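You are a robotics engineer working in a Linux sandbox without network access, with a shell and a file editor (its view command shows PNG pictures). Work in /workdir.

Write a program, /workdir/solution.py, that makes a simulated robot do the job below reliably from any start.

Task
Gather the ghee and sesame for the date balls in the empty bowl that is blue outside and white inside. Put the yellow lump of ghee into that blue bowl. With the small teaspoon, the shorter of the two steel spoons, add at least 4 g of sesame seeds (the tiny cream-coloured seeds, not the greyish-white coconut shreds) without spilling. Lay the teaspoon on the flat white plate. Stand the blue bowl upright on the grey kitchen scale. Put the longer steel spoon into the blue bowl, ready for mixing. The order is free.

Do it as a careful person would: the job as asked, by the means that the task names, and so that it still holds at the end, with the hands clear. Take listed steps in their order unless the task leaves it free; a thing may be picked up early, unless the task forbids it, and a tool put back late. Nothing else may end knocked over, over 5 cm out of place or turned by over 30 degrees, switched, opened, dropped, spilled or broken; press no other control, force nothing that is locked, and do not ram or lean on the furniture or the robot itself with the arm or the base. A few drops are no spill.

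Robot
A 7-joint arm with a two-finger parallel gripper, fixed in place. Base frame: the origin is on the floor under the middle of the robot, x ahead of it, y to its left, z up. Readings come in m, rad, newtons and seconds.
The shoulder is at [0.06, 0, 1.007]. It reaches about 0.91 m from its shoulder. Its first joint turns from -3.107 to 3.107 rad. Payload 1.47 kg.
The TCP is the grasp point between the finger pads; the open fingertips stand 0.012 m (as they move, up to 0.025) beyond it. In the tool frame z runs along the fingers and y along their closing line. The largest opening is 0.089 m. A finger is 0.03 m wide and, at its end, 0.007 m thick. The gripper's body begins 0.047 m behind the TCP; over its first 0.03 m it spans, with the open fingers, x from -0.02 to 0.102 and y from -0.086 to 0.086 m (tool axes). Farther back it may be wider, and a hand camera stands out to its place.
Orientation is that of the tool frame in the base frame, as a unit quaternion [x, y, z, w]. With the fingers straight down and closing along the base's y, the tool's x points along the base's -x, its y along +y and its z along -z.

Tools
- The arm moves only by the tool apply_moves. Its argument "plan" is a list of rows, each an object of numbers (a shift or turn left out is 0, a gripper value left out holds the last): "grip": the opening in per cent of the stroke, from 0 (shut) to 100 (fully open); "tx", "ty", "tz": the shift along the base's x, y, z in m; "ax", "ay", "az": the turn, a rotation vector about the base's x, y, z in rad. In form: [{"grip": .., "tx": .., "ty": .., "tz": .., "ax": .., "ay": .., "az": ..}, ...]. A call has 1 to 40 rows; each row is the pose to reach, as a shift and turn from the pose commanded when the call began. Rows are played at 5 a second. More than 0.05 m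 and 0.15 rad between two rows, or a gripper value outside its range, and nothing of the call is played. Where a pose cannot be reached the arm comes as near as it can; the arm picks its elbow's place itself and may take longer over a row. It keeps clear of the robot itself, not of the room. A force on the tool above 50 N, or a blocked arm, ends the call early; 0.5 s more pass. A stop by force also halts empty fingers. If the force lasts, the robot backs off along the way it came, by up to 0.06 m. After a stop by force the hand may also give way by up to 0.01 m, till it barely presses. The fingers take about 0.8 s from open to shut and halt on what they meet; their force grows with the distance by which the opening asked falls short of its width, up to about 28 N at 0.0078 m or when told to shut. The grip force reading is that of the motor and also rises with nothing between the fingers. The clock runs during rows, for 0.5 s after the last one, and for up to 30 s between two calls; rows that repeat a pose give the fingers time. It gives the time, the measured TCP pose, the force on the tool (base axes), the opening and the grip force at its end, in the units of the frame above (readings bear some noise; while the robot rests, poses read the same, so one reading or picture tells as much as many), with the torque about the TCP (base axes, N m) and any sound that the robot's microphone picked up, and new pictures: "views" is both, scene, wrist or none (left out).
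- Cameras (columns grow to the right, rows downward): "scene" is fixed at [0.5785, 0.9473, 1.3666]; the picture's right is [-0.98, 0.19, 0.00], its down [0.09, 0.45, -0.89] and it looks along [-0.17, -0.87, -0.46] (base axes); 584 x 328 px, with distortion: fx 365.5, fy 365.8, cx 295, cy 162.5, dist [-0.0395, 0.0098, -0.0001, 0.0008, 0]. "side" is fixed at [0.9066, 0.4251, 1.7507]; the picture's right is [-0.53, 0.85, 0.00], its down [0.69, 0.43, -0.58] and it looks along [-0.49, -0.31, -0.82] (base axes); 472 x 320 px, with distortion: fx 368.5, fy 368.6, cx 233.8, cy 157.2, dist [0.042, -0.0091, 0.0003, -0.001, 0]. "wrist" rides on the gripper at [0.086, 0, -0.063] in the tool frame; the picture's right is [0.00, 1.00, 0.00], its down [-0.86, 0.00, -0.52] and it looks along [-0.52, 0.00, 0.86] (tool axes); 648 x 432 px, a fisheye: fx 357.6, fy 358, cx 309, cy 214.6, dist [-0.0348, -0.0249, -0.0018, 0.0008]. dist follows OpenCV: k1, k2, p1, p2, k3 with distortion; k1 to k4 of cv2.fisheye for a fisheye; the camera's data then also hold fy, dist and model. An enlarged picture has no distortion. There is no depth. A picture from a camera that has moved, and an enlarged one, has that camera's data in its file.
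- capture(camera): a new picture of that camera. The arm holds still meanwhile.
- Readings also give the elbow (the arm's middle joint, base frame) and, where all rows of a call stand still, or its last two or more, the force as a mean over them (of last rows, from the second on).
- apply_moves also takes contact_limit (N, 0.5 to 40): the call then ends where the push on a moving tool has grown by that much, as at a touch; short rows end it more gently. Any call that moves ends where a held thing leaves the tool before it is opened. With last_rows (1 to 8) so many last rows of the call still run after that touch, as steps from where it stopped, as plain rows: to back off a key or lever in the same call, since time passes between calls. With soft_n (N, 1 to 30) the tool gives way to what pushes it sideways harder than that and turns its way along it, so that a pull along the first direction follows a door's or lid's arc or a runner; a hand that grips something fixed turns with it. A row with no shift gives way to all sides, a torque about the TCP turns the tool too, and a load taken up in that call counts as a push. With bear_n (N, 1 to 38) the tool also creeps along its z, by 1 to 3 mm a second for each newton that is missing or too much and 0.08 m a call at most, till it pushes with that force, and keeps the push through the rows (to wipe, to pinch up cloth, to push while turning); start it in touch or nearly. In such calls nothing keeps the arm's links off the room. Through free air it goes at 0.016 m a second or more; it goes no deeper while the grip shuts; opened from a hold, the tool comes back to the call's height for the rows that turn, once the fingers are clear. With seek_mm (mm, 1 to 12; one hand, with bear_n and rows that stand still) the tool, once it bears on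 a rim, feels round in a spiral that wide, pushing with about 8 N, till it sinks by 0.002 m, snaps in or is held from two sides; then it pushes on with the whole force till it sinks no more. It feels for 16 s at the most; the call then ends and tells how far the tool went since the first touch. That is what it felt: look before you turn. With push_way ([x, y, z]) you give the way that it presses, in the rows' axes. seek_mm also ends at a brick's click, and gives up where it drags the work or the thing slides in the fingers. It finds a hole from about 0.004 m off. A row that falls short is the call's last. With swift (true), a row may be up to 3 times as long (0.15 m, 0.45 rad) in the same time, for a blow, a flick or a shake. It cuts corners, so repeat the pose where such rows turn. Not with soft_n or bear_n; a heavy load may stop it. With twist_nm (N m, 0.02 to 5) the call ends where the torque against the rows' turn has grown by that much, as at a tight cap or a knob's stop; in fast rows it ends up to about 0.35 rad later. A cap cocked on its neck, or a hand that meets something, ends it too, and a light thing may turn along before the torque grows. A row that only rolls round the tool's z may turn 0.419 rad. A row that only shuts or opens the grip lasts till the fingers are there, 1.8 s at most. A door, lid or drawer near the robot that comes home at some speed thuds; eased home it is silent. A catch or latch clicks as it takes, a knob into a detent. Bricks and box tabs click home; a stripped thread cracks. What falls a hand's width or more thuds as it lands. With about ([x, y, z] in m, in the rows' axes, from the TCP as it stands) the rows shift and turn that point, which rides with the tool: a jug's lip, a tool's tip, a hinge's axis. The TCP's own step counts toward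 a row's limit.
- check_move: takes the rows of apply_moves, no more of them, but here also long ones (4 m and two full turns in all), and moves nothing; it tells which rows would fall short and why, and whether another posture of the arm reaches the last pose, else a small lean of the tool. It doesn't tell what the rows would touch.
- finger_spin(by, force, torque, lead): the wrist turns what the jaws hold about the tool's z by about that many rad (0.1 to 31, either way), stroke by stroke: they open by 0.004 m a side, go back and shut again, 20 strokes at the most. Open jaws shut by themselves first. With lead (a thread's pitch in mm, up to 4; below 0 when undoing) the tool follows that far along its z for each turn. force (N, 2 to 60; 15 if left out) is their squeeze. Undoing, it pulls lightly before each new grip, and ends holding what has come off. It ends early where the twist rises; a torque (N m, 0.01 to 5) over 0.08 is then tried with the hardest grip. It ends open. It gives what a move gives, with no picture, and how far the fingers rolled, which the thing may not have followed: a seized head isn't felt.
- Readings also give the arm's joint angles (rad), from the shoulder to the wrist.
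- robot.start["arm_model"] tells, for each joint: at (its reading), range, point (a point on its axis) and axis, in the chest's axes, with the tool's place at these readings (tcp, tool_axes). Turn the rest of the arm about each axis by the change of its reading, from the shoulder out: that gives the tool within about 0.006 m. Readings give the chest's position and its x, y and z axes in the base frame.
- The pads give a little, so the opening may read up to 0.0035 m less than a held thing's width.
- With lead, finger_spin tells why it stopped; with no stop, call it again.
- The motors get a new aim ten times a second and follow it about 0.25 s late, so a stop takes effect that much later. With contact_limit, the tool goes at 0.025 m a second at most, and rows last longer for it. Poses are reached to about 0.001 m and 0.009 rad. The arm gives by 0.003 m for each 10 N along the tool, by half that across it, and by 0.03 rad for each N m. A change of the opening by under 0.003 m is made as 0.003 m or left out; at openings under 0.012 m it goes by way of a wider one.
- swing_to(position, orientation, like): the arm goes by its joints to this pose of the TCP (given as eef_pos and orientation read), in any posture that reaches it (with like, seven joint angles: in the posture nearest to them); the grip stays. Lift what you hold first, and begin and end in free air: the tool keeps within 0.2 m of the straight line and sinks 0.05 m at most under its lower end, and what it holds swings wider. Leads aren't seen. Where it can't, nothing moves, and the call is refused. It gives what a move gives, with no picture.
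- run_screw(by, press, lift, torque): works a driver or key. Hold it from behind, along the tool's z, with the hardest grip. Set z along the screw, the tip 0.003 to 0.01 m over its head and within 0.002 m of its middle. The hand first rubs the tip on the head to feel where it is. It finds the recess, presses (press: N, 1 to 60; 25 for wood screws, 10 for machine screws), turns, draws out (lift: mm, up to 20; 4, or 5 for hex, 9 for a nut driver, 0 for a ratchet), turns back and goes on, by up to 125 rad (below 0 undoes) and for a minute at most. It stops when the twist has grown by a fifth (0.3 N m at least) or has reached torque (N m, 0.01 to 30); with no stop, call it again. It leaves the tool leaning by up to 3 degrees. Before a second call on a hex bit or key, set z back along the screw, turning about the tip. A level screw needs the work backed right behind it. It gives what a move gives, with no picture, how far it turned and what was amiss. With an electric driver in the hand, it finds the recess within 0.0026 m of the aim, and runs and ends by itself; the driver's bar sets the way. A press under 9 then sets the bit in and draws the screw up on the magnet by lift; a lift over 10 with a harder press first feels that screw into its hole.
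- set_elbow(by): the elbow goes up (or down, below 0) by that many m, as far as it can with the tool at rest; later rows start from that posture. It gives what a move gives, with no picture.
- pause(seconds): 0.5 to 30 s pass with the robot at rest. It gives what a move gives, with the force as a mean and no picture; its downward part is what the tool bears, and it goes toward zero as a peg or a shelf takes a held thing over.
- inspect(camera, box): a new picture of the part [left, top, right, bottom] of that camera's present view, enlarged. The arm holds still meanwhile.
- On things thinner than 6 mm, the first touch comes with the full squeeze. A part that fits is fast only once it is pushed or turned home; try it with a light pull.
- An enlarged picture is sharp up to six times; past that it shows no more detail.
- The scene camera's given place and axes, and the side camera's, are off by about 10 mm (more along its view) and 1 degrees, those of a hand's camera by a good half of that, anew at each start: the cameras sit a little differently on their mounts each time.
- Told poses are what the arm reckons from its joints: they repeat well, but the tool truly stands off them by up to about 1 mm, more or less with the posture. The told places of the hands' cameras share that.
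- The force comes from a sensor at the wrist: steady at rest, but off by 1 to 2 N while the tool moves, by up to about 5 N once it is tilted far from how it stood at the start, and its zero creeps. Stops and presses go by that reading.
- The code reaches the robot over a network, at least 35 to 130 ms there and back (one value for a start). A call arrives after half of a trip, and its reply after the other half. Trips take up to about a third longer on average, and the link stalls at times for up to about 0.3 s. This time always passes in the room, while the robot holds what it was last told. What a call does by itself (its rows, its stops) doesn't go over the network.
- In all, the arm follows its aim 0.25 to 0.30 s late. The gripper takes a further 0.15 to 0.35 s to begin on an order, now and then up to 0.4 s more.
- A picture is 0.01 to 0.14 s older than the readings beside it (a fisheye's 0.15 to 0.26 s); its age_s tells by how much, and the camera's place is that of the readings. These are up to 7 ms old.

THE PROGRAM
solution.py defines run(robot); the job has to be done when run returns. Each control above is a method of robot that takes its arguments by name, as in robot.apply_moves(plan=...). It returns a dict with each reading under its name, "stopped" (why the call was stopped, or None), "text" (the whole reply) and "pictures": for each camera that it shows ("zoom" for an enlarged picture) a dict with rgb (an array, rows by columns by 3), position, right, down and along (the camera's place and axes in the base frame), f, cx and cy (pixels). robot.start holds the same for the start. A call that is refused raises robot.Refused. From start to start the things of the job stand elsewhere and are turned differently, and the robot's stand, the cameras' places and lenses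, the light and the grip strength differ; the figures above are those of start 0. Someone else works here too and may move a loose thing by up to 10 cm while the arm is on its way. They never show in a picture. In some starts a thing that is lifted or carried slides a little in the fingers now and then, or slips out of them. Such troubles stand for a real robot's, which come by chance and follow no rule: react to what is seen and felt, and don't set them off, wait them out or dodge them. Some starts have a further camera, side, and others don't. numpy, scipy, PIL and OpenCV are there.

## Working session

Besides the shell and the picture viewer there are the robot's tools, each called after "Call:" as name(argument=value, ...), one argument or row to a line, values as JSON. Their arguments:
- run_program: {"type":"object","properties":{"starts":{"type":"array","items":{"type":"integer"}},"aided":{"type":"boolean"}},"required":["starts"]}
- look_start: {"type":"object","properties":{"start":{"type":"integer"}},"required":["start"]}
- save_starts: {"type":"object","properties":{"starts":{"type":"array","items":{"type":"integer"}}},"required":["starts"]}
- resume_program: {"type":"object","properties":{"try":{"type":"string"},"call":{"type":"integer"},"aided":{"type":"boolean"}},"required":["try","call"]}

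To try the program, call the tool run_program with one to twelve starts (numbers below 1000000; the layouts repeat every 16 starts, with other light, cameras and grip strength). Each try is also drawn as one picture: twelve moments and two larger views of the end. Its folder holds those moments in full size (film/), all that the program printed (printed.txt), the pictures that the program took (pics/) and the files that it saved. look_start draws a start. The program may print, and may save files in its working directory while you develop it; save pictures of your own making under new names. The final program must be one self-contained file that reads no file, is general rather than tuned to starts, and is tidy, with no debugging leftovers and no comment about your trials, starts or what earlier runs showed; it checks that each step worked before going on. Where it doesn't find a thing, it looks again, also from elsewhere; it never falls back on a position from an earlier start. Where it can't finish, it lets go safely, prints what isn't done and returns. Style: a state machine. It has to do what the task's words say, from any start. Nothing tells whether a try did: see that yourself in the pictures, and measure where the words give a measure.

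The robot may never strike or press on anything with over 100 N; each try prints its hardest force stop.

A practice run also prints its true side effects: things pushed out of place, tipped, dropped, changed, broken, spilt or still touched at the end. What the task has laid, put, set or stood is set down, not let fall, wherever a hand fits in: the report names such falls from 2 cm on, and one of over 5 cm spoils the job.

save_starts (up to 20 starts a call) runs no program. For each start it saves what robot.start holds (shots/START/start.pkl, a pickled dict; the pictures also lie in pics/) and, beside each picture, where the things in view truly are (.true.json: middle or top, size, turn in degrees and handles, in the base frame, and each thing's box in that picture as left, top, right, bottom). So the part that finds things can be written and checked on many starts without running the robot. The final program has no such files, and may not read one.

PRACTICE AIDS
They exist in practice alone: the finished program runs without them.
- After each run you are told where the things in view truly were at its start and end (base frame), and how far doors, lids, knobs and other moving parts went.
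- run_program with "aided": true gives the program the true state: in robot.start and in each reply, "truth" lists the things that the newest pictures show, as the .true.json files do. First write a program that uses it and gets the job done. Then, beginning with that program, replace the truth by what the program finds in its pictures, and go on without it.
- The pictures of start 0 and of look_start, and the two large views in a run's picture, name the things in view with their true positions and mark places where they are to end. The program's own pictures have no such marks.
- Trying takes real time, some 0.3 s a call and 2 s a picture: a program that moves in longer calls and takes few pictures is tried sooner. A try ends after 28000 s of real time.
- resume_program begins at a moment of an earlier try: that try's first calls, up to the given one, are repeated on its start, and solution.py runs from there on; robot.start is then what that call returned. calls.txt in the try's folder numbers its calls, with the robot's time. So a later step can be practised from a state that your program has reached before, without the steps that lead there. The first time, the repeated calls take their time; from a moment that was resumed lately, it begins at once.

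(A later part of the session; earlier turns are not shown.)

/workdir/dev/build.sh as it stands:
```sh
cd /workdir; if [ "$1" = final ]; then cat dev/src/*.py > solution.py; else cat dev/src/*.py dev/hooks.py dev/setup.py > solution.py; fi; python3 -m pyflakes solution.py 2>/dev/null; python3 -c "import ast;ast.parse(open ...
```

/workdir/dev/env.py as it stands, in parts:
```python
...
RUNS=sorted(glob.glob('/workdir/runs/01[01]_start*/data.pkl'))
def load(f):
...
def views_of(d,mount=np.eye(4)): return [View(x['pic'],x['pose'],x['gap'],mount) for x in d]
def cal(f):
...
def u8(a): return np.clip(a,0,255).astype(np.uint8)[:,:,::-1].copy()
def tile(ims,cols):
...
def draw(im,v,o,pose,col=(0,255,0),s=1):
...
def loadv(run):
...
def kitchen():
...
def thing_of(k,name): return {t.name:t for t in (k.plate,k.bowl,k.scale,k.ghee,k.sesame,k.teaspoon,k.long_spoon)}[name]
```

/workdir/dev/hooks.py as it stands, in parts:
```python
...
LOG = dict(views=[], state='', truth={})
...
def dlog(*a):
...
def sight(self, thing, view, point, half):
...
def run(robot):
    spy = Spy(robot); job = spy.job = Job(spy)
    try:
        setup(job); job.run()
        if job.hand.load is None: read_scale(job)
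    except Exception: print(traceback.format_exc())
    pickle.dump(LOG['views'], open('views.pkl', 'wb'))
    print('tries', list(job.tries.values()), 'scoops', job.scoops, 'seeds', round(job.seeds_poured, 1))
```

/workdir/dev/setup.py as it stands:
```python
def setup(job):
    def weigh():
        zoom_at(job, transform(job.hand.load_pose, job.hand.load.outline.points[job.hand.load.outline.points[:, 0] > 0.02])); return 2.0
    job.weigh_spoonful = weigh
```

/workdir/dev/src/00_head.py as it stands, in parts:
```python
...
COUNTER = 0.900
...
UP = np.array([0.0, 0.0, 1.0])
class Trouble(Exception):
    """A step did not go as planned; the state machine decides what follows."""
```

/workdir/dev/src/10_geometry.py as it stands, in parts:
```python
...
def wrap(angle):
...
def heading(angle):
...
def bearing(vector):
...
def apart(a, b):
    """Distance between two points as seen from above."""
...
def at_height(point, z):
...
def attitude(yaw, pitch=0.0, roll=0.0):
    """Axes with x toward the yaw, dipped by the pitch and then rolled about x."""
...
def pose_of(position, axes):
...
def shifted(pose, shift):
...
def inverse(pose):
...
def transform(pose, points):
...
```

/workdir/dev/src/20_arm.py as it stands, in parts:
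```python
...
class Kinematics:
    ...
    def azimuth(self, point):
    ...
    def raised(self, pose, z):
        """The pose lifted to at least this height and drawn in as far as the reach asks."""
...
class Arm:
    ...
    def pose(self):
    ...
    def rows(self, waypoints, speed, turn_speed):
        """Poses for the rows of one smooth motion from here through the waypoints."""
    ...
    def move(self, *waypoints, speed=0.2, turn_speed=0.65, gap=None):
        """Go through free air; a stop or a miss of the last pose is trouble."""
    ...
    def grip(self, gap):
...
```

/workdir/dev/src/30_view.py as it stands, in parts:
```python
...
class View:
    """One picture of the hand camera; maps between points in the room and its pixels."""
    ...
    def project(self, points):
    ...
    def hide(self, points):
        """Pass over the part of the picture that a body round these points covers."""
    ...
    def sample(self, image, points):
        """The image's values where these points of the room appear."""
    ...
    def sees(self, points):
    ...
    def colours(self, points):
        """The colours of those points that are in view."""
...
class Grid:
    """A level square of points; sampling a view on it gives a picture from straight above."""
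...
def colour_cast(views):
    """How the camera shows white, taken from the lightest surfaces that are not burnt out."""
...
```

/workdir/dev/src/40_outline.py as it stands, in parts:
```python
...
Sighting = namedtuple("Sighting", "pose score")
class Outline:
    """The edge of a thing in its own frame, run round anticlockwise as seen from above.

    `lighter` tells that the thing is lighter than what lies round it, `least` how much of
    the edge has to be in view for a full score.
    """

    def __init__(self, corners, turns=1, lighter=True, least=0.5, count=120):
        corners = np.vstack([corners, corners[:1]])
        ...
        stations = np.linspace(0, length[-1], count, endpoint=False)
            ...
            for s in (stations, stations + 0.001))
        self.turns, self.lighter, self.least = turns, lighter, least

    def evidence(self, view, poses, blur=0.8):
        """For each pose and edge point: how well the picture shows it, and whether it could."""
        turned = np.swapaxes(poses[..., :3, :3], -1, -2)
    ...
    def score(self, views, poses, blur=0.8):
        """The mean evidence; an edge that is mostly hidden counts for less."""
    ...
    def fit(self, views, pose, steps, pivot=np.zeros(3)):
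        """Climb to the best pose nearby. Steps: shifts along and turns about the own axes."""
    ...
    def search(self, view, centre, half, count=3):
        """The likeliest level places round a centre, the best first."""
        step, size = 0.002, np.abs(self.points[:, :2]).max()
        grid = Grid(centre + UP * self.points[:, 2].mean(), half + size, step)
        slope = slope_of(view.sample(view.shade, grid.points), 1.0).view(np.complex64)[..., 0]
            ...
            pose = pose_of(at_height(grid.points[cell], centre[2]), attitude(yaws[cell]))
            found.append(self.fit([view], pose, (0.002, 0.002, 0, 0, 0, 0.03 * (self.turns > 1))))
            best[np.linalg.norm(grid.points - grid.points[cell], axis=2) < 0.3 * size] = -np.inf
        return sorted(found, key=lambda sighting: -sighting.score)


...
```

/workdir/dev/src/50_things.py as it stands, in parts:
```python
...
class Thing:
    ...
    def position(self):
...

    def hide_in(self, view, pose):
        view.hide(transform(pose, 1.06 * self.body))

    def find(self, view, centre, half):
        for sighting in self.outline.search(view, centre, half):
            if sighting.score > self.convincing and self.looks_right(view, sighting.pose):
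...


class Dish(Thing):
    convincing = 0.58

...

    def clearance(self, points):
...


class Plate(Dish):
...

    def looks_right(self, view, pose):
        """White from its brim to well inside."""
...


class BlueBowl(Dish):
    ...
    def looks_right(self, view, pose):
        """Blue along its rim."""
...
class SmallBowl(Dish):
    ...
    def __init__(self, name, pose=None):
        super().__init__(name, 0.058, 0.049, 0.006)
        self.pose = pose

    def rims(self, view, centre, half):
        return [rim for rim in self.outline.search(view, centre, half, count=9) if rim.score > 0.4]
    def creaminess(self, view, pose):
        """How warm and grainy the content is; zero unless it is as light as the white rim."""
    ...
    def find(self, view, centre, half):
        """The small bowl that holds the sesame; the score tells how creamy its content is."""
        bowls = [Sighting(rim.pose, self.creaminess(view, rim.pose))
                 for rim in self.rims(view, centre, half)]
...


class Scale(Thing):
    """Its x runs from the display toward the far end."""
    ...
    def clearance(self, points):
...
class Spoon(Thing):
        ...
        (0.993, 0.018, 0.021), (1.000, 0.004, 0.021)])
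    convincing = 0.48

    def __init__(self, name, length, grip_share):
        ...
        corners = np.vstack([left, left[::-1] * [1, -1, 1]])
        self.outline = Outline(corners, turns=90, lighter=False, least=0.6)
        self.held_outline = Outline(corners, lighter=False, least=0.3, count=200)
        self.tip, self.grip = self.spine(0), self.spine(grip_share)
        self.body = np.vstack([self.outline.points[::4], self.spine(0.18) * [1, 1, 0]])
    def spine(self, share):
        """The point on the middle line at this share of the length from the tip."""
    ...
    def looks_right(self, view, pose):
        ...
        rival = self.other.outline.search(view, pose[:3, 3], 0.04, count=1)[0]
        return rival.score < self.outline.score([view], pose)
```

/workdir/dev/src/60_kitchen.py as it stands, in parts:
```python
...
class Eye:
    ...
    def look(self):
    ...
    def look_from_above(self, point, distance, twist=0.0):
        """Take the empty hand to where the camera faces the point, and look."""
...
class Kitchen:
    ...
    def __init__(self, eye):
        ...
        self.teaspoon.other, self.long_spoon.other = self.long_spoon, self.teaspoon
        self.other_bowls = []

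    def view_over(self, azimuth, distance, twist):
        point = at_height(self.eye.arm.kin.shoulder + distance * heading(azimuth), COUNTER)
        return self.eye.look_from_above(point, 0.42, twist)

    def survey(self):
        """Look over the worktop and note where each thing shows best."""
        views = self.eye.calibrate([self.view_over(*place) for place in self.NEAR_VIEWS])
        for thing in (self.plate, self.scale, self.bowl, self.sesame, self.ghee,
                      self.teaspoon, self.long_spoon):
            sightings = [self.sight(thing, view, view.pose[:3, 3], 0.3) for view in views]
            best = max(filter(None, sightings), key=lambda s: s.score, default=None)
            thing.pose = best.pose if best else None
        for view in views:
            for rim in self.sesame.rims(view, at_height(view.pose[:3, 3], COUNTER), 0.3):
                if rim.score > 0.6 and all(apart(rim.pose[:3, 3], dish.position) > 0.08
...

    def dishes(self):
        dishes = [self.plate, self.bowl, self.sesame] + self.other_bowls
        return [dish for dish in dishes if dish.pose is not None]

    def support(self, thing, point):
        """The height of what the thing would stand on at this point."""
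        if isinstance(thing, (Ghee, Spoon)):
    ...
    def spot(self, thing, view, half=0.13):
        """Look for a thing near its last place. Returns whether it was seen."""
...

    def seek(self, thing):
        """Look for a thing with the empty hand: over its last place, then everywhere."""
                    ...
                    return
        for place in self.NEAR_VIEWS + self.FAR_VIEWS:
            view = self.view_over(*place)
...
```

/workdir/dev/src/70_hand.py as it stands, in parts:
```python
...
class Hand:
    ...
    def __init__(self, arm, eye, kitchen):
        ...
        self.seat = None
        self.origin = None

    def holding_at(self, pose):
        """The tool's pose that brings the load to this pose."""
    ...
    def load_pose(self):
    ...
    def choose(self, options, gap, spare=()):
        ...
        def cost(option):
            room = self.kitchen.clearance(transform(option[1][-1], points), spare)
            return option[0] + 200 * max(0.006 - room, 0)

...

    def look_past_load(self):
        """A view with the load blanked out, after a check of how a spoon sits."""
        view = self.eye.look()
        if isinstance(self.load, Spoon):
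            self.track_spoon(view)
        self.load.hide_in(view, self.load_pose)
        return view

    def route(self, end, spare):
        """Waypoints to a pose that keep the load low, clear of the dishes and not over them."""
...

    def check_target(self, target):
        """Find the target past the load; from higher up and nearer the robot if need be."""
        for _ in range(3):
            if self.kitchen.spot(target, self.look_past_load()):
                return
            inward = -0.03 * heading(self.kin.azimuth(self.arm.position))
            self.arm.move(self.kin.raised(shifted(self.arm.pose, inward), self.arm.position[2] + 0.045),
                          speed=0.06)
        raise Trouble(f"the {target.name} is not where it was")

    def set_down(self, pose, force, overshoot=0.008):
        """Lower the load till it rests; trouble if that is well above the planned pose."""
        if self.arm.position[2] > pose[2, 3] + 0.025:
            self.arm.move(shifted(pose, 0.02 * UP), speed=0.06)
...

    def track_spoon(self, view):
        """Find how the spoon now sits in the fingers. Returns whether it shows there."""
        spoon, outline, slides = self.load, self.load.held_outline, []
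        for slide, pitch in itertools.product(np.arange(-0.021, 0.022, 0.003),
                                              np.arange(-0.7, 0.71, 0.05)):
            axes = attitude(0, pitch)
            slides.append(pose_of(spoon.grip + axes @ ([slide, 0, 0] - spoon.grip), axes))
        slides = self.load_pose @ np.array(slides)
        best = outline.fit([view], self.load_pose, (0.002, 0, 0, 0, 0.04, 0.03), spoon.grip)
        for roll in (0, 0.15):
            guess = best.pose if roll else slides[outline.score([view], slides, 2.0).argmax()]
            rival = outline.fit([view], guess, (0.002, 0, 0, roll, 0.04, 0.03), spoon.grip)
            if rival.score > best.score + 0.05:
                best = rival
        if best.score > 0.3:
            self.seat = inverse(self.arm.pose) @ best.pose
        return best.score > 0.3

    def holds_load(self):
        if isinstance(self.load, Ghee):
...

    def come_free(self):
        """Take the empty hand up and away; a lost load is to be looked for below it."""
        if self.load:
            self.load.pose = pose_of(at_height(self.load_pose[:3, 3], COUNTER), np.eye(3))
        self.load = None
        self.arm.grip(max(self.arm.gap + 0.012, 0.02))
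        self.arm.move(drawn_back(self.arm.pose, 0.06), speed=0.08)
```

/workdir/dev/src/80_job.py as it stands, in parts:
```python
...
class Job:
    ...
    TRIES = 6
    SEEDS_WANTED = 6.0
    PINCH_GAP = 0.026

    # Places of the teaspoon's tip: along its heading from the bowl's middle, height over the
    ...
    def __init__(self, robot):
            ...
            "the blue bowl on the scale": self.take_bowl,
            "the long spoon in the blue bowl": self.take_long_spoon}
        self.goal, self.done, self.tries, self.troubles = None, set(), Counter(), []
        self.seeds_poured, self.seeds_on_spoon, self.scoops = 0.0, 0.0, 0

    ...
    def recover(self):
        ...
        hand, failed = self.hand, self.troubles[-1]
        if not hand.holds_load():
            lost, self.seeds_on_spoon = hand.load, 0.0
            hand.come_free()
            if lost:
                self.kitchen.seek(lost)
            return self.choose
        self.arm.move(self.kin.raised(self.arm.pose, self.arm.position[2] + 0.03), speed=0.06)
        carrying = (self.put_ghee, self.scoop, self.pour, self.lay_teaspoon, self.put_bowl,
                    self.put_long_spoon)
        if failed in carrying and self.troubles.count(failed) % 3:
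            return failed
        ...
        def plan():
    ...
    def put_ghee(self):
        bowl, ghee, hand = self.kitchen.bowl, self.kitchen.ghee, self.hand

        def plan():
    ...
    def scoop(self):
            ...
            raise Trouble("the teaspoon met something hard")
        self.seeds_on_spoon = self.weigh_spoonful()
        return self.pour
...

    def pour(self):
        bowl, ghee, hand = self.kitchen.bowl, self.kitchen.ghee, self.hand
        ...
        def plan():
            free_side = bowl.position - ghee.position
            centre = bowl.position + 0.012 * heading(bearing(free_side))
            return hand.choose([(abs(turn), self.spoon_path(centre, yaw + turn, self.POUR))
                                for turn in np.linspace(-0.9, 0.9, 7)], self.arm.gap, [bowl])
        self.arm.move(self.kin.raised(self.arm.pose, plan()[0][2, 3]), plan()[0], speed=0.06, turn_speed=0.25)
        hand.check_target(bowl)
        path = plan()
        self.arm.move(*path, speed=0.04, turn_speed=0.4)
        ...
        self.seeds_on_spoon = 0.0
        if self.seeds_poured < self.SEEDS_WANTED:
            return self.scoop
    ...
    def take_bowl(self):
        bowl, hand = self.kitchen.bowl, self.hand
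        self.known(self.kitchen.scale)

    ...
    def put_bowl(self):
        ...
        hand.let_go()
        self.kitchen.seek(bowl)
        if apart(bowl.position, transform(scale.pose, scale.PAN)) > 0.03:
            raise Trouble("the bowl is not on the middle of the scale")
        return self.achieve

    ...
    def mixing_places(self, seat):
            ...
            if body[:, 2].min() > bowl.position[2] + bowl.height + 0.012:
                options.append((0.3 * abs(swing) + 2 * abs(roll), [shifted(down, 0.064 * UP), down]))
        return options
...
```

```bash
cd /workdir && cp -r dev/src dev/src_v1 && python - <<'E'
def sub(p,a,b,n=1):
    s=open(p).read(); assert a in s,(p,a); open(p,'w').write(s.replace(a,b) if n==0 else s.replace(a,b,n))
def cut(p,a,b,new):
    s=open(p).read(); i=s.index(a); j=s.index(b,i); open(p,'w').write(s[:i]+new+s[j:])
P='dev/src/40_outline.py'
sub(P,'''    `lighter` tells that the thing is lighter than what lies round it, `least` how much of
    the edge has to be in view for a full score.
    """

    def __init__(self, corners, turns=1, lighter=True, least=0.5, count=120):''','''    `lighter` tells that the thing is lighter than what lies round it, `least` how much of
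    the edge has to be in view for a full score, `rocks` that it may rest a little askew.
    """

    def __init__(self, corners, turns=1, lighter=True, least=0.5, count=120, rocks=False):''')
sub(P,'''        self.turns, self.lighter, self.least = turns, lighter, least
''','''        self.turns, self.lighter, self.least = turns, lighter, least
        self.middle = self.points[:, 2].mean() * UP
        self.steps = (0.002, 0.002, 0.001 * rocks, 0.15 * rocks, 0, 0.03 * (turns > 1))
''')
sub(P,"grid = Grid(centre + UP * self.points[:, 2].mean(), half + size, step)","grid = Grid(centre + self.middle, half + size, step)")
sub(P,'''            found.append(self.fit([view], pose, (0.002, 0.002, 0, 0, 0, 0.03 * (self.turns > 1))))
''','''            pose, score = self.fit([view], pose, self.steps, self.middle)
            place = at_height(transform(pose, self.middle), centre[2])
            found.append(Sighting(pose_of(place, attitude(bearing(pose[:3, 0]))), score))
''')
P='dev/src/50_things.py'
cut(P,"    def find(self, view, centre, half):\n        for sighting","class Dish",'''    def expected(self, sighting):
        """Whether it shows where it was last seen or left; there less evidence will do."""
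        return self.pose is not None and apart(sighting.pose[:3, 3], self.position) < 0.015

    def find(self, view, centre, half):
        for sighting in self.outline.search(view, centre, half):
            needed = self.convincing * (0.7 if self.expected(sighting) else 1)
            if sighting.score > needed and self.looks_right(view, *sighting):
                return sighting
        return None


''')
sub(P,"def looks_right(self, view, pose):","def looks_right(self, view, pose, score):",0)
sub(P,"return rival.score < self.outline.score([view], pose)","return rival.score < score")
sub(P,"self.outline = Outline(corners, turns=90, lighter=False, least=0.6)","self.outline = Outline(corners, turns=90, lighter=False, least=0.6, rocks=True)")
sub(P,'''        self.pose = pose

    def rims''','''        self.pose, self.rivals = pose, []

    def rims''')
cut(P,'''        bowls = [Sighting(rim.pose, self.creaminess''',"class Scale",'''        bowls = []
        for rim in self.rims(view, centre, half):
            if self.expected(rim):
                return Sighting(rim.pose, 1.0)
            if rim.score > 0.5 and all(dish.clearance(rim.pose[:3, 3]) > 0
                                       for dish in self.rivals if dish.pose is not None):
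                bowls.append(Sighting(rim.pose, self.creaminess(view, rim.pose)))
        best = max(bowls, key=lambda bowl: bowl.score, default=None)
        return best if best and best.score > 0.08 else None


''')
sub(P,'''    def hide_in(self, view, pose):
        in_head''','''    def covered(self, view, pose):
        """The share of its hollow that is covered with cream-coloured seeds."""
        middle = self.spine(0.16)
        edge = self.outline.points[self.outline.points[:, 0] > self.spine(0.3)[0]] - middle
        hollow = np.vstack([middle + edge * math.sqrt(s) for s in np.linspace(0.02, 0.75, 14)])
        red, green, blue = view.sample(view.rgb, transform(pose, hollow)).T
        return float(np.mean((red - blue > 0.11 * green) & (green > 60)))

    def hide_in(self, view, pose):
        in_head''')
P='dev/src/60_kitchen.py'
sub(P,'''        self.other_bowls = []
''','''        self.sesame.rivals = [self.plate, self.bowl]
        self.other_bowls = []
''')
cut(P,"    def dishes(self):","    def support",'''    def dishes(self):
        known = [dish for dish in (self.plate, self.bowl, self.sesame) if dish.pose is not None]
        return known + [bowl for bowl in self.other_bowls
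                        if all(dish.clearance(bowl.position) > 0 for dish in known)]

''')
cut(P,"    def seek(self, thing):","        for place in self.NEAR_VIEWS + self.FAR",'''    def seek(self, thing, near=None):
        """Look for a thing with the empty hand: over its likeliest place, then everywhere."""
        if thing.pose is not None:
            near = thing.position
        for distance, twist in ((0.30, 0.0), (0.36, 1.0), (0.36, -1.0)) if near is not None else ():
            view = self.eye.look_from_above(near, distance, twist)
            sighting = self.sight(thing, view, near, 0.55 * distance)
            if sighting:
                thing.pose = sighting.pose
                return
''')
P='dev/src/70_hand.py'
sub(P,'''            room = self.kitchen.clearance(transform(option[1][-1], points), spare)
''','''            swept = np.vstack([transform(pose, points) for pose in option[1]])
            room = self.kitchen.clearance(swept, spare)
''')
cut(P,"    def look_past_load","    def route",'''    def look_past_load(self):
        """A view with the load blanked out, after a check of how an empty spoon sits."""
        view = self.eye.look()
        if isinstance(self.load, Spoon) and not self.seeds:
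            self.track_spoon(view)
        self.load.hide_in(view, self.load_pose)
        return view

''')
sub(P,"        self.origin = None\n","        self.origin = None\n        self.seeds = 0.0\n")
cut(P,"    def check_target","    def set_down",'''    def check_target(self, target):
        """Find the target past the load; from higher up and nearer the robot if need be."""
        for _ in range(4):
            view = self.look_past_load()
            if self.kitchen.spot(target, view):
                return view
            inward = -0.03 * heading(self.kin.azimuth(self.arm.position))
            higher = self.kin.raised(shifted(self.arm.pose, inward), self.arm.position[2] + 0.045)
            self.arm.move(higher, speed=0.06)
        target.pose = None
        raise Trouble(f"the {target.name} is not where it was")

''')
cut(P,"    def track_spoon","    def holds_load",'''    def track_spoon(self, view):
        """Find how the spoon now sits in the fingers. Returns whether it shows there."""
        spoon, outline, slides = self.load, self.load.held_outline, []
        for along, down, pitch in itertools.product(
                np.arange(-0.021, 0.022, 0.003), (0, 0.004, 0.008), np.arange(-0.7, 0.71, 0.05)):
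            axes = attitude(0, pitch)
            slides.append(pose_of(spoon.grip + axes @ ([along, 0, -down] - spoon.grip), axes))
        slides = self.load_pose @ np.array(slides)
        stay, slid = (outline.fit([view], guess, steps, spoon.grip) for guess, steps in (
            (self.load_pose, (0.0005, 0.0003, 0, 0, 0.01, 0.01)),
            (slides[outline.score([view], slides, 2.0).argmax()], (0.002, 0, 0.001, 0, 0.04, 0.03))))
        best = slid if slid.score > stay.score + 0.1 else stay
        if best.score > 0.25:
            self.seat = inverse(self.arm.pose) @ best.pose
        return best.score > 0.25

''')
cut(P,"    def come_free","        self.arm.grip(max",'''    def come_free(self):
        """Take the empty hand up and away."""
        self.load, self.seeds = None, 0.0
''')
P='dev/src/80_job.py'
sub(P,"self.seeds_poured, self.seeds_on_spoon, self.scoops = 0.0, 0.0, 0","self.seeds_poured, self.scoops = 0.0, 0")
cut(P,"        if not hand.holds_load():\n            lost","        self.arm.move(self.kin.raised(self.arm.pose, self.arm.position[2] + 0.03)",'''        if not hand.holds_load():
            lost, below = hand.load, hand.load and at_height(hand.load_pose[:3, 3], COUNTER)
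            hand.come_free()
            if lost:
                lost.pose = None
                self.kitchen.seek(lost, below)
            return self.choose
''')
sub(P,"        if failed in carrying and self.troubles.count(failed) % 3:","        if failed in carrying and self.troubles.count(failed) % 3 and self.kitchen.knows_places():")
cut(P,"        self.seeds_on_spoon = self.weigh_spoonful()","    def pour",'''        self.hand.seeds = self.weigh_spoonful(self.eye.look())
        if not self.hand.seeds:
            raise Trouble("the teaspoon came up empty")
        return self.pour

    def weigh_spoonful(self, view):
        """A low estimate of the grams on the teaspoon, from how much of it the seeds cover."""
        share = self.hand.load.covered(view, self.hand.load_pose)
        return self.HEAPED_SPOONFUL * share ** 2 if share > 0.3 else 0.0

''')
sub(P,"    SEEDS_WANTED = 6.0\n","    SEEDS_WANTED = 6.0\n    HEAPED_SPOONFUL = 4.0\n")
cut(P,"        hand.check_target(bowl)\n        path = plan()","        if self.seeds_poured <",'''        brought = min(hand.seeds, self.weigh_spoonful(hand.check_target(bowl)))
        path = plan()
        self.arm.move(*path, speed=0.04, turn_speed=0.4)
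        self.arm.move(*path[1::-1], speed=0.1)
        hand.seeds = self.weigh_spoonful(self.eye.look())
        self.seeds_poured += max(brought - hand.seeds, 0)
        if hand.seeds:
            raise Trouble("seeds stayed on the teaspoon")
''')
sub(P,"options.append((0.3 * abs(swing) + 2 * abs(roll), [shifted(down, 0.064 * UP), down]))","""on_ghee = (self.kitchen.ghee.position - bowl.position) @ heading(yaw)
                cost = 0.2 * abs(swing) + 2 * abs(roll) + 30 * on_ghee
                options.append((cost, [shifted(down, 0.064 * UP), down]))""")
sub(P,'''        self.kitchen.seek(bowl)
        if apart(bowl.position, transform''','''        self.kitchen.seek(bowl)
        self.kitchen.ghee.pose = bowl.pose
        self.kitchen.spot(self.kitchen.ghee, self.eye.look(), 0.05)
        if apart(bowl.position, transform''')
P='dev/src/60_kitchen.py'
sub(P,"    def support(self",'''    def knows_places(self):
        return all(t.pose is not None for t in (self.plate, self.bowl, self.sesame, self.scale))

    def support(self''')
open('dev/setup.py','w').write('''def setup(job):
    w = job.weigh_spoonful
    def weigh(view):
        g = w(view); c = job.hand.load.covered(view, job.hand.load_pose); dlog('   covered', round(c, 2), round(g, 2))
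        if LOG['state'] == 'scoop': LOG.setdefault('cov', []).append(round(c, 2))
        return g
    job.weigh_spoonful = weigh
''')
sub('dev/hooks.py',"round(job.seeds_poured, 1))","round(job.seeds_poured, 1), LOG.get('cov'), 't', job.arm.reading['time_s'])")
E
cat dev/t_find.py; cat dev/build.sh
```

```text
exec(open('/workdir/dev/env.py').read())
tea,lng=Spoon('teaspoon',.14,.585),Spoon('spoon',.189,.5); tea.other,lng.other=lng,tea
O={'teaspoon':tea,'spoon':lng,'cereal bowl':BlueBowl(),'side plate':Plate(),'kitchen scale':Scale(),'sesame bowl':SmallBowl('s'),'ghee lump':Ghee()}
res={n:[] for n in O}
for f in RUNS:
    d,T=load(f); cast=colour_cast(views_of(d[:4])); V=[View(x['pic'],x['pose'],x['gap'],cal(f),cast) for x in d]
    for name,o in O.items():
        c=np.array(T[name]['centre']); s=''
        for i,v in enumerate(V):
            x=o.find(v,at_height(v.pose[:3,3],COUNTER+(.005 if 'ghee' in name else 0)),0.3 if i<4 else 0.2)
            if x is None: s+='   -  '
            else:
                e=apart(x.pose[:3,3],c); bad=e>0.012
                if 'spoon' in name or 'scale' in name: bad|=abs(wrap(bearing(x.pose[:3,0])-math.radians(T[name]['yaw']+(90 if 'scale' in name else 0))))>.1
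                s+=f" {x.score*100:2.0f}"+('!!!' if bad else f"e{e*1000:<2.0f}")
        res[name].append(f.split('/')[-2][-3:]+s)
names=list(O)
for k in range(0,7,3):
    print(names[k:k+3])
    for r in zip(*[res[n] for n in names[k:k+3]]): print(' | '.join(r))
cd /workdir; if [ "$1" = final ]; then cat dev/src/*.py > solution.py; else cat dev/src/*.py dev/hooks.py dev/setup.py > solution.py; fi; python3 -m pyflakes solution.py 2>/dev/null; python3 -c "import ast;ast.parse(open('solution.py').read())"
```

```bash
cd /workdir && cat > dev/ed.py <<'E'
def sub(p,a,b,n=1):
    p='/workdir/dev/src/'+p if '/' not in p else p
    s=open(p).read(); assert a in s,(p,a); open(p,'w').write(s.replace(a,b) if n==0 else s.replace(a,b,n))
def cut(p,a,b,new):
    p='/workdir/dev/src/'+p if '/' not in p else p
    s=open(p).read(); i=s.index(a); j=s.index(b,i) if b else len(s); open(p,'w').write(s[:i]+new+s[j:])
E
python - <<'E'
exec(open('/workdir/dev/ed.py').read())
sub('60_kitchen.py',"    def support(self",'''    def holds(self, dish, thing, within):
        """Whether the thing was last seen this near to the dish's middle."""
        return (dish.pose is not None and thing.pose is not None
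                and apart(thing.position, dish.position) < within)

    def ghee_offset(self):
        """Where the ghee lies from the middle of the blue bowl, if it is in there."""
        inside = self.holds(self.bowl, self.ghee, 0.05)
        return self.ghee.position - self.bowl.position if inside else np.zeros(3)

    def support(self''')
sub('80_job.py',"on_ghee = (self.kitchen.ghee.position - bowl.position) @ heading(yaw)","on_ghee = self.kitchen.ghee_offset() @ heading(yaw)")
sub('80_job.py','''            free_side = bowl.position - ghee.position
            centre = bowl.position + 0.012 * heading(bearing(free_side))
''','''            centre = bowl.position - 0.012 * heading(bearing(self.kitchen.ghee_offset()))
''')
sub('80_job.py',"bowl, ghee, hand = self.kitchen.bowl, self.kitchen.ghee, self.hand\n        yaw =","bowl, hand = self.kitchen.bowl, self.hand\n        yaw =")
E
bash dev/build.sh; time python dev/t_find.py
```

```text
['teaspoon', 'spoon', 'cereal bowl']
100 66e2  68e1    -     -     -     -     -     -   71e1  69e1  | 100   -     -   64e1  67e1  67e1    -   68e1    -     -     -   | 100   -   87e1  80e2  83e1    -     -   84e1  85e2    -     -  
101 66e1  66e1    -     -     -     -     -     -   65e1  69e1  | 101   -     -   66e2  69e1  67e1    -     -     -     -     -   | 101   -   84e1  86e1    -     -     -   82e0    -     -     -  
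102 65e3  65e3    -     -     -     -     -     -   62e3  63e3  | 102 51!!!   -   62e3  62e2  56e1    -   65e1  50!!!   -     -   | 102   -   85e1  76e2    -   82e1    -   82e1  84e1    -     -  
104 63e0  61e1    -     -     -     -     -   69e1  66e1  72e1  | 104   -     -   69e3  69e3  68e1    -     -     -     -     -   | 104   -   83e1  85e1  60e9    -     -   83e1  84e1    -     -  
105 65e1  68e2    -     -     -     -     -   51!!! 66e1  70e3  | 105   -     -   69e1  66e0  62e1  69e1    -   51!!!   -     -   | 105   -   81e1  81e1  63e1    -     -   78e1    -     -     -  
106 67e1  69e1    -     -     -     -     -     -   67e2  69e2  | 106   -     -   72e2  70e0  71e1    -   72e1  49!!!   -     -   | 106   -   85e1  86e1  86e1    -     -   84e0  83e2    -     -  
107 65e1  66e2    -     -     -     -     -     -   67e2  70e2  | 107   -     -   69e2  71e0  71e0    -   70e1    -     -     -   | 107   -   85e1  87e1  86e1    -     -   85e1    -     -     -  
108 69e2  71e3    -     -     -     -     -     -   67e1  74e2  | 108   -     -   73e2  64e2  63e1    -   71e1    -     -     -   | 108   -   82e2  79e1  81e1    -     -   86e1  79e2    -     -  
109 67e0  67e0  53!!!   -     -     -     -     -   64e1  71e4  | 109   -     -     -   62e1  68e1    -     -     -     -     -   | 109   -   81e1  81e1  70e4    -     -   79e1    -     -     -  
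110 64e1  65e1    -     -     -   49!!!   -     -   65e1  70e1  | 110   -     -   64e2  63e1  64e2    -   67e2  48!!!   -     -   | 110   -   85e1  85e1    -     -     -   84e1  84e2    -     -  
111 66e3  63e3    -     -     -     -     -   52!!! 62e3  71e1  | 111   -     -   68e2  67e2  64e1    -   68e2  50!!!   -     -   | 111   -   85e2  86e1    -     -     -   83e1  84e1    -     -  
112 68e2  68e1    -     -     -   51!!!   -   53!!! 66e2  73e4  | 112   -     -   65e2  64e2  58e1    -   69e1    -     -     -   | 112   -   84e2  84e0  85e1    -     -   84e1  85e2    -     -  
113 65e3  65e3  54!!!   -     -   62!!!   -     -   64e1  71e1  | 113   -     -   53!!! 65e1  65e1    -     -   49!!!   -     -   | 113   -   80e1  84e1  85e0    -     -   84e0    -     -     -  
114 66e2  62e2    -     -     -     -     -   56!!! 64e1  67e1  | 114   -     -   63e3  59e1  58e2    -   66e2    -     -     -   | 114   -   75e1  83e1    -     -     -   79e2  79e1    -     -  
['side plate', 'kitchen scale', 'sesame bowl']
100 87e1  80e1  86e1    -     -     -   90e1  82e1    -     -   | 100 82e1    -     -     -     -     -     -     -     -   73e1  | 100 35e3    -   32e2  40e3    -   44e2    -     -     -     -  
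101 86e1  78e1  89e1    -     -     -   88e0  80e1    -     -   | 101 81e1    -     -     -     -     -     -     -     -   71e0  | 101 27e2    -   27e2  30e1    -   35e1    -     -     -     -  
102 84e1  78e2  72e4    -     -     -   88e3  79e1    -     -   | 102 77e4    -     -     -     -     -     -     -     -   69e2  | 102 27e2    -   32e3  34e4    -   34e1    -     -     -     -  
104 86e0  79e1  78e2    -     -     -   88e1  81e1  68e1    -   | 104 81e1    -     -     -     -     -     -     -   84e2  70e1  | 104   -     -   36e1  39e1  39e1  36e1    -     -     -     -  
105 86e1  80e1  86e1    -     -     -     -   79e1    -     -   | 105 75e1    -     -     -     -     -     -     -     -   73e1  | 105   -     -   23e0  32e1  33e1  35e1    -     -     -     -  
106 85e0  87e1    -     -     -     -     -   80e1    -     -   | 106 75e1    -     -     -     -     -     -     -     -   71e1  | 106 32e1    -   35e1  35e2  40e2  43e1  37e2    -     -     -  
107 88e2  81e2  90e2    -     -     -     -   82e2  67e1    -   | 107 82e1    -     -     -     -     -     -     -   85e1  72e1  | 107 30e3    -   33e2  34e2    -   39e2  34e2    -     -     -  
108 87e1  89e2  71e1    -     -     -   89e2  82e2    -     -   | 108 83e2  79e3    -     -     -     -     -     -     -   72e1  | 108   -     -   37e2  39e2    -   42e1    -     -     -     -  
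109 88e1  82e1  87e2    -     -     -     -   82e1    -     -   | 109 77e1    -     -     -     -     -     -     -     -   73e2  | 109   -     -   30e2  32e2    -   37e2    -     -     -     -  
110 82e1  85e1    -     -     -     -   87e2  79e2    -     -   | 110 77e2    -     -     -     -     -     -     -     -   72e1  | 110 27e0  29e0  33e1  37e2    -   40e1    -     -     -     -  
111 82e1  86e2  63e2    -     -     -   87e1  81e1    -     -   | 111 78e2    -     -     -     -     -     -     -   81e1  71e2  | 111 27e1  29e1  40e1  31e0  37e1  38e1    -     -     -     -  
112 87e1  87e1  68e1    -     -     -   88e1  80e1    -     -   | 112 80e1  77e3    -     -     -     -     -     -     -   72e1  | 112   -     -   33e1  36e1    -   39e1    -     -     -     -  
113 88e1  81e1  87e1    -     -     -     -   81e0    -     -   | 113 77e0    -     -     -     -     -     -     -     -   73e1  | 113   -     -   38e2  40e1    -   43e1    -     -     -     -  
114 84e1  78e0  84e1    -     -     -   84e2  78e1    -     -   | 114 74e1    -     -     -     -     -     -     -     -   71e0  | 114   -     -    9e1  19!!!   -   24e1    -     -     -     -  
['ghee lump']
100 92e2  92e1    -     -     -     -     -   93e2    -     -  
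101 94e2  94e1    -     -     -     -     -   94e2    -     -  
102 92e1  93e2    -     -     -     -   91e3  94e0    -     -  
104 94e1  93e1    -     -     -     -   85e2  93e2    -     -  
105 90e2  95e0    -     -     -     -     -   93e1    -     -  
106 87e2  91e0  96e4    -     -     -     -   90e1    -     -  
107 94e3  94e2    -     -     -     -     -   94e3    -     -  
108 88e1  91e1  91e2    -     -     -     -   92e1    -     -  
109 90e3  95e2  51!!!   -     -     -     -   94e3    -     -  
110 89e1  90e1    -     -     -     -   85e2  90e0    -     -  
111 89e3  91e2    -     -     -     -   89e1  91e2    -     -  
112 89e1  93e1  91e2    -     -     -     -   92e1    -     -  
113 90e3  93e2  61e12   -     -     -     -   91e2    -     -  
114 95e2  96e1    -     -     -     -   98e3  96e5    -     -  
real	3m0.034s
user	2m59.984s
sys	0m0.628s
```

```bash
cd /workdir && cat > dev/t_fp.py <<'E'
exec(open('/workdir/dev/env.py').read())
k=kitchen(); ims=[]
for run,i,name in ((102,0,'long spoon'),(102,7,'long spoon'),(105,7,'teaspoon'),(109,2,'teaspoon'),(110,5,'teaspoon'),(113,2,'teaspoon'),(113,5,'teaspoon'),(113,2,'long spoon'),(114,7,'teaspoon'),(114,3,'sesame'),(109,2,'ghee'),(114,2,'sesame')):
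    f=[r for r in RUNS if f'start{run}' in r][0]; d,T=load(f); x=d[i]; v=View(x['pic'],x['pose'],x['gap'],cal(f),colour_cast(views_of(d[:4])))
    o=thing_of(k,name); s=o.find(v,at_height(v.pose[:3,3],COUNTER+(.005 if name=='ghee' else 0)),.3 if i<4 else .2); im=u8(v.rgb)
    if name=='ghee': cv2.circle(im,tuple(v.project(s.pose[:3,3]+.015*UP).astype(int)),25,(0,0,255),1)
    else: draw(im,v,o.outline,s.pose,(0,0,255))
    c=np.clip(v.project(s.pose[:3,3]).astype(int),(130,110),(648-130,432-110)); im=im[c[1]-110:c[1]+110,c[0]-130:c[0]+130].copy()
    cv2.putText(im,f"{run}/{i} {name} {s.score:.2f}",(4,14),0,.45,(0,255,0),1); ims.append(im)
cv2.imwrite('v/m.jpg',tile(ims,4))
E
python dev/t_fp.py
```

```text
(no output)
```

View /workdir/v/m.jpg

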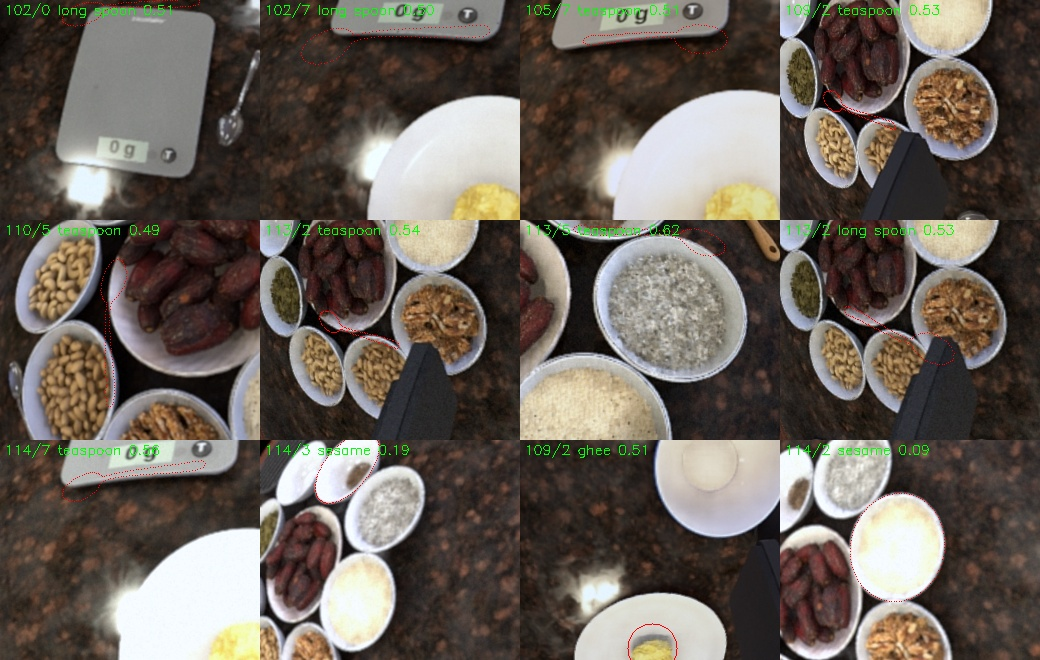

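```bash
cd /workdir && python - <<'E'
exec(open('/workdir/dev/ed.py').read())
sub('40_outline.py','''            pose, score = self.fit([view], pose, self.steps, self.middle)
            place = at_height(transform(pose, self.middle), centre[2])
            found.append(Sighting(pose_of(place, attitude(bearing(pose[:3, 0]))), score))
''','''            found.append(self.fit([view], pose, self.steps, self.middle))
''')
sub('50_things.py','''            if sighting.score > needed and self.looks_right(view, *sighting):
                return sighting
''','''            if sighting.score > needed and self.looks_right(view, *sighting):
                place = at_height(transform(sighting.pose, self.outline.middle), centre[2])
                return Sighting(pose_of(place, attitude(bearing(sighting.pose[:3, 0]))), sighting.score)
''')
E
cat > dev/t_fp2.py <<'E'
exec(open('/workdir/dev/env.py').read())
k=kitchen(); rows={True:[],False:[]}
def one(v,o,T,centre,half,tag):
    c=np.array(T['centre'])
    for s in o.outline.search(v,centre,half):
        if s.score<.36: continue
        good=apart(s.pose[:3,3],c)<.012 and abs(wrap(bearing(s.pose[:3,0])-math.radians(T['yaw'])))<.1
        if not good and not o.looks_right(v,*s): continue
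        ev,cl=o.outline.evidence(v,s.pose); P=o.outline.points; head=P[:,0]>o.spine(.33)[0]
        parts=[ev[m].sum()/max(cl[m].sum(),.6*m.sum()) for m in (head&(P[:,1]>0),head&(P[:,1]<0),~head&(P[:,1]>0),~head&(P[:,1]<0))]
        rows[bool(good)].append((round(s.score,2),round(math.acos(s.pose[2,2]),2),round(1000*(s.pose[2,3]-centre[2])),*np.round(parts,2).tolist(),tag))
for f in RUNS:
    d,T=load(f); cast=colour_cast(views_of(d[:4])); V=[View(x['pic'],x['pose'],x['gap'],cal(f),cast) for x in d]
    for o,n in ((k.teaspoon,'teaspoon'),(k.long_spoon,'spoon')):
        for i,v in enumerate(V): one(v,o,T[n],at_height(v.pose[:3,3],COUNTER),.3 if i<4 else .2,f"{f[-12:-9]}/{i}{n[0]}")
D=loadv('013')
for i in (66,67,68,69,70,71,72,73,123):
    x=D[i]; one(x['view'],k.teaspoon,x['T']['teaspoon'],at_height(x['T']['teaspoon']['centre'],.905),.13,f'013/{i}')
pickle.dump(rows,open('/tmp/rows.pkl','wb'))
G=np.array([r[:7] for r in rows[True]],float); print('true',len(G),'min',G.min(0),'p5',np.percentile(G,5,axis=0),'max',G.max(0))
for r in rows[True]:
    if r[0]<.57 or min(r[3:7])<.35: print('T',*r)
F=[r for r in rows[False] if r[1]<.45 and abs(r[2])<6]; print(len(rows[False]),len(F))
for r in sorted(F,reverse=True)[:25]: print('F',*r)
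E
time python dev/t_fp2.py
```

```text
true 120 min [ 0.47  0.   -6.    0.    0.    0.44  0.33] p5 [ 0.53    0.01   -4.      0.1895  0.304   0.57    0.5165] max [0.74 0.4  5.   0.73 0.72 0.8  0.77]
T 0.56 0.0 3 0.49 0.45 0.62 0.59 102/4s
T 0.69 0.18 -1 0.0 0.08 0.65 0.73 104/7t
T 0.7 0.14 -3 0.0 0.36 0.73 0.69 105/9t
T 0.48 0.2 -1 0.29 0.04 0.68 0.65 106/3s
T 0.52 0.16 5 0.23 0.19 0.7 0.7 107/6s
T 0.74 0.11 -2 0.19 0.0 0.73 0.75 108/9t
T 0.71 0.13 -5 0.0 0.0 0.77 0.74 109/9t
T 0.51 0.33 4 0.04 0.31 0.61 0.62 111/9t
T 0.73 0.24 -3 0.0 0.0 0.73 0.73 112/9t
T 0.65 0.4 0 0.18 0.6 0.46 0.77 112/2s
T 0.59 0.11 -2 0.33 0.48 0.68 0.7 114/3s
T 0.48 0.28 1 0.44 0.39 0.44 0.59 013/66
T 0.53 0.28 3 0.56 0.52 0.6 0.45 013/67
T 0.55 0.26 1 0.6 0.64 0.68 0.34 013/68
T 0.55 0.34 4 0.56 0.52 0.57 0.54 013/69
T 0.56 0.22 -1 0.62 0.7 0.66 0.34 013/70
T 0.54 0.29 3 0.57 0.5 0.55 0.54 013/71
T 0.56 0.25 3 0.61 0.7 0.69 0.33 013/72
T 0.53 0.32 4 0.53 0.49 0.57 0.52 013/73
T 0.47 0.09 0 0.31 0.38 0.47 0.59 013/123
91 36
F 0.58 0.39 1 -0.0 0.42 0.71 0.53 100/1t
F 0.48 0.42 0 0.32 0.39 0.51 0.61 105/2t
F 0.48 0.24 -2 0.41 0.28 0.56 0.54 102/2t
F 0.46 0.13 -3 0.32 0.32 0.5 0.59 102/2t
F 0.45 0.44 1 0.01 0.3 0.11 0.61 105/5t
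F 0.45 0.14 1 0.36 0.39 0.37 0.6 112/2t
F 0.44 0.44 2 0.29 0.0 0.38 0.59 110/8t
F 0.44 0.4 1 0.01 0.3 0.14 0.58 114/5t
F 0.43 0.28 2 0.43 0.38 0.49 0.4 111/3s
F 0.43 0.13 -2 0.33 0.16 0.48 0.58 108/0t
F 0.42 0.21 3 0.09 0.67 0.39 0.5 100/1s
F 0.41 0.44 1 0.2 0.09 0.67 0.47 114/7t
F 0.41 0.42 -4 0.17 0.03 0.68 0.49 102/7t
F 0.41 0.35 2 0.13 0.09 0.71 0.44 107/7t
F 0.41 0.24 2 0.45 0.15 0.49 0.47 100/8t
F 0.41 0.21 -2 0.21 0.37 0.57 0.37 110/2t
F 0.41 0.15 1 0.43 0.28 0.39 0.48 105/3s
F 0.41 0.03 1 0.66 0.12 0.51 0.32 110/8s
F 0.4 0.26 2 0.47 0.14 0.36 0.55 108/8s
F 0.4 0.22 -1 0.59 0.13 0.54 0.3 100/8s
F 0.39 0.36 4 0.48 0.06 0.38 0.55 112/8s
F 0.39 0.33 1 0.08 0.02 0.65 0.52 112/1t
F 0.39 0.32 4 0.39 0.14 0.4 0.52 109/8s
F 0.39 0.2 3 0.08 0.19 0.34 0.72 112/2s
F 0.39 0.09 3 0.37 0.33 0.36 0.46 109/3s
real	3m13.097s
user	3m7.508s
sys	0m1.920s
```

```bash
cd /workdir && cat > dev/t_fp3.py <<'E'
exec(open('/workdir/dev/env.py').read())
k=kitchen()
def sets():
    for f in RUNS:
        d,T=load(f); cast=colour_cast(views_of(d[:4]))
        for i,x in enumerate(d):
            v=View(x['pic'],x['pose'],x['gap'],cal(f),cast); yield f"{f[-12:-9]}/{i}",v,T,at_height(v.pose[:3,3],COUNTER),.3 if i<4 else .2
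    D=loadv('013')
    for i in (66,67,68,69,70,71,72,73,123): yield f'013/{i}',D[i]['view'],D[i]['T'],at_height(D[i]['T']['teaspoon']['centre'],.905),.13
C=pickle.load(open('/tmp/cands.pkl','rb')) if os.path.exists('/tmp/cands.pkl') else {}
rows={True:[],False:[]}
for tag,v,T,centre,half in sets():
    for o,n in ((k.teaspoon,'teaspoon'),(k.long_spoon,'spoon')):
        if (tag,n) not in C: C[tag,n]=[tuple(s) for s in o.outline.search(v,centre,half)]
        for pose,score in C[tag,n]:
            if score<.34 or n not in T: continue
            good=apart(pose[:3,3],T[n]['centre'])<.012 and abs(wrap(bearing(pose[:3,0])-math.radians(T[n]['yaw'])))<.1
            P=o.outline.points; out=np.cross(o.outline.ahead-P,UP)/.001; R=transform(pose,P+.007*out); ok=v.sees(R)
            sh=v.sample(v.shade,R)[ok]; hd=v.sees(transform(pose,P[P[:,0]>o.spine(.33)[0]])).mean()
            rows[bool(good)].append((round(score,2),round(math.acos(pose[2,2]),2),round(1000*(pose[2,3]-centre[2])),round(float(np.percentile(sh,80)-np.percentile(sh,20)),2),round(hd,2),tag+n[0]))
pickle.dump(C,open('/tmp/cands.pkl','wb'))
G=np.array([r[:5] for r in rows[True]],float); print(np.percentile(G,[0,5,50,95,100],axis=0))
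print([r for r in rows[True] if r[3]>.55])
F=[r for r in rows[False] if r[1]<.45 and abs(r[2])<7]; print(len(rows[False]),len(F))
for r in sorted([r for r in F if r[3]<.75],reverse=True)[:40]: print('F',*r)
E
time python dev/t_fp3.py
```

```text
[[ 0.47    0.     -6.      0.12    0.    ]
 [ 0.53    0.01   -4.      0.14    0.7265]
 [ 0.66    0.055   0.      0.25    1.    ]
 [ 0.7105  0.28    4.      0.47    1.    ]
 [ 0.74    0.4     5.      0.96    1.    ]]
[(0.56, 0.0, 3, 0.96, np.float64(1.0), '102/4s'), (0.58, 0.03, 0, 0.72, np.float64(1.0), '112/4s'), (0.58, 0.04, 2, 0.91, np.float64(1.0), '114/4s')]
467 287
F 0.62 0.02 -2 0.55 0.0 106/5s
F 0.6 0.32 4 0.26 1.0 108/2t
F 0.59 0.41 1 0.53 0.8 112/2t
F 0.59 0.23 -1 0.33 1.0 108/6t
F 0.58 0.39 1 0.26 0.39 100/1t
F 0.58 0.3 0 0.4 1.0 102/6t
F 0.57 0.35 4 0.3 1.0 114/6t
F 0.57 0.09 1 0.22 0.0 108/9s
F 0.56 0.37 4 0.4 1.0 100/2t
F 0.56 0.35 0 0.35 1.0 105/2t
F 0.56 0.31 2 0.31 1.0 107/3t
F 0.55 0.43 1 0.46 1.0 107/2t
F 0.55 0.4 0 0.3 1.0 111/2t
F 0.55 0.33 -6 0.16 0.0 108/9s
F 0.55 0.14 3 0.2 0.64 108/5s
F 0.55 0.08 1 0.39 1.0 108/6t
F 0.54 0.44 2 0.36 1.0 107/4t
F 0.54 0.39 3 0.44 1.0 106/3t
F 0.54 0.31 1 0.37 1.0 109/3t
F 0.54 0.14 4 0.25 1.0 100/3t
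F 0.54 0.08 2 0.35 1.0 106/6t
F 0.53 0.4 0 0.6 1.0 107/6t
F 0.53 0.39 4 0.33 1.0 101/3t
F 0.53 0.15 -1 0.41 1.0 104/4t
F 0.53 0.11 4 0.29 1.0 100/6t
F 0.53 0.08 3 0.5 1.0 108/3t
F 0.53 0.02 5 0.29 1.0 113/3t
F 0.52 0.35 3 0.3 1.0 114/2t
F 0.52 0.28 0 0.43 1.0 113/3t
F 0.52 0.22 3 0.44 1.0 106/2t
F 0.51 0.2 -3 0.67 1.0 104/3t
F 0.51 0.11 -6 0.69 1.0 110/3t
F 0.51 0.08 2 0.36 1.0 104/2t
F 0.51 0.01 3 0.42 1.0 106/4t
F 0.5 0.4 -3 0.41 1.0 102/2t
F 0.5 0.3 -4 0.39 1.0 101/4t
F 0.5 0.23 -2 0.17 1.0 110/9s
F 0.5 0.16 3 0.56 1.0 104/4t
F 0.5 0.11 6 0.43 1.0 104/2t
F 0.5 0.08 6 0.46 1.0 106/3t
real	2m26.188s
user	2m23.613s
sys	0m1.943s
```

```bash
cd /workdir && python - <<'E'
exec(open('/workdir/dev/ed.py').read())
P='50_things.py'
cut(P,'''    def covered(self''',None,'''    def covered(self, view, pose):
        """The share of its hollow that is covered with cream-coloured seeds."""
        middle = self.spine(0.16)
        hollow = np.vstack([middle + (self.head - middle) * math.sqrt(share)
                            for share in np.linspace(0.02, 0.75, 14)])
        red, green, blue = view.sample(view.rgb, transform(pose, hollow)).T
        return float(np.mean((red - blue > 0.11 * green) & (green > 60)))

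    def hide_in(self, view, pose):
        for part in (self.head, self.handle):
            view.hide(transform(pose, part * [1.03, 1.2, 1]))

    def looks_right(self, view, pose, score):
        """Lying flat with its head in view, steel grey, and no better seen as the other spoon."""
        if pose[2, 2] < 0.91 or view.sees(transform(pose, self.head)).mean() < 0.6:
            return False
        steel = view.colours(transform(pose, [self.spine(s) for s in np.linspace(0.1, 0.95, 30)]))
        if len(steel) < 5 or np.ptp(np.median(steel, axis=0)) > 0.4 * np.median(steel):
            return False
        outward = np.cross(self.outline.ahead - self.outline.points, UP) / 0.001
        ground = view.colours(transform(pose, self.outline.points + 0.007 * outward))
        dark, light = np.percentile(ground.mean(axis=1) + 25, (20, 80))
        if score < 0.55 and light > 2 * dark:
            return False
        return self.other.outline.search(view, pose[:3, 3], 0.04, count=1)[0].score < score


''')
sub(P,'''        self.tip, self.grip =''','''        in_head = self.outline.points[:, 0] > self.spine(0.31)[0]
        self.head, self.handle = self.outline.points[in_head], self.outline.points[~in_head]
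        self.tip, self.grip =''')
sub(P,"    convincing = 0.48\n","    convincing = 0.46\n")
sub(P,"if rim.score > 0.5 and all(","if rim.score > 0.55 and all(")
P='60_kitchen.py'
sub(P,'''        for view in views:
            for rim in self.sesame.rims''','''        if self.sesame.pose is not None:
            guess, self.sesame.pose = self.sesame.position, None
            views.append(self.eye.look_from_above(guess, 0.26))
            sighting = self.sight(self.sesame, views[-1], guess, 0.19)
            self.sesame.pose = sighting.pose if sighting else None
        for view in views:
            for rim in self.sesame.rims''')
E
bash dev/build.sh
```

```text
(no output)
```

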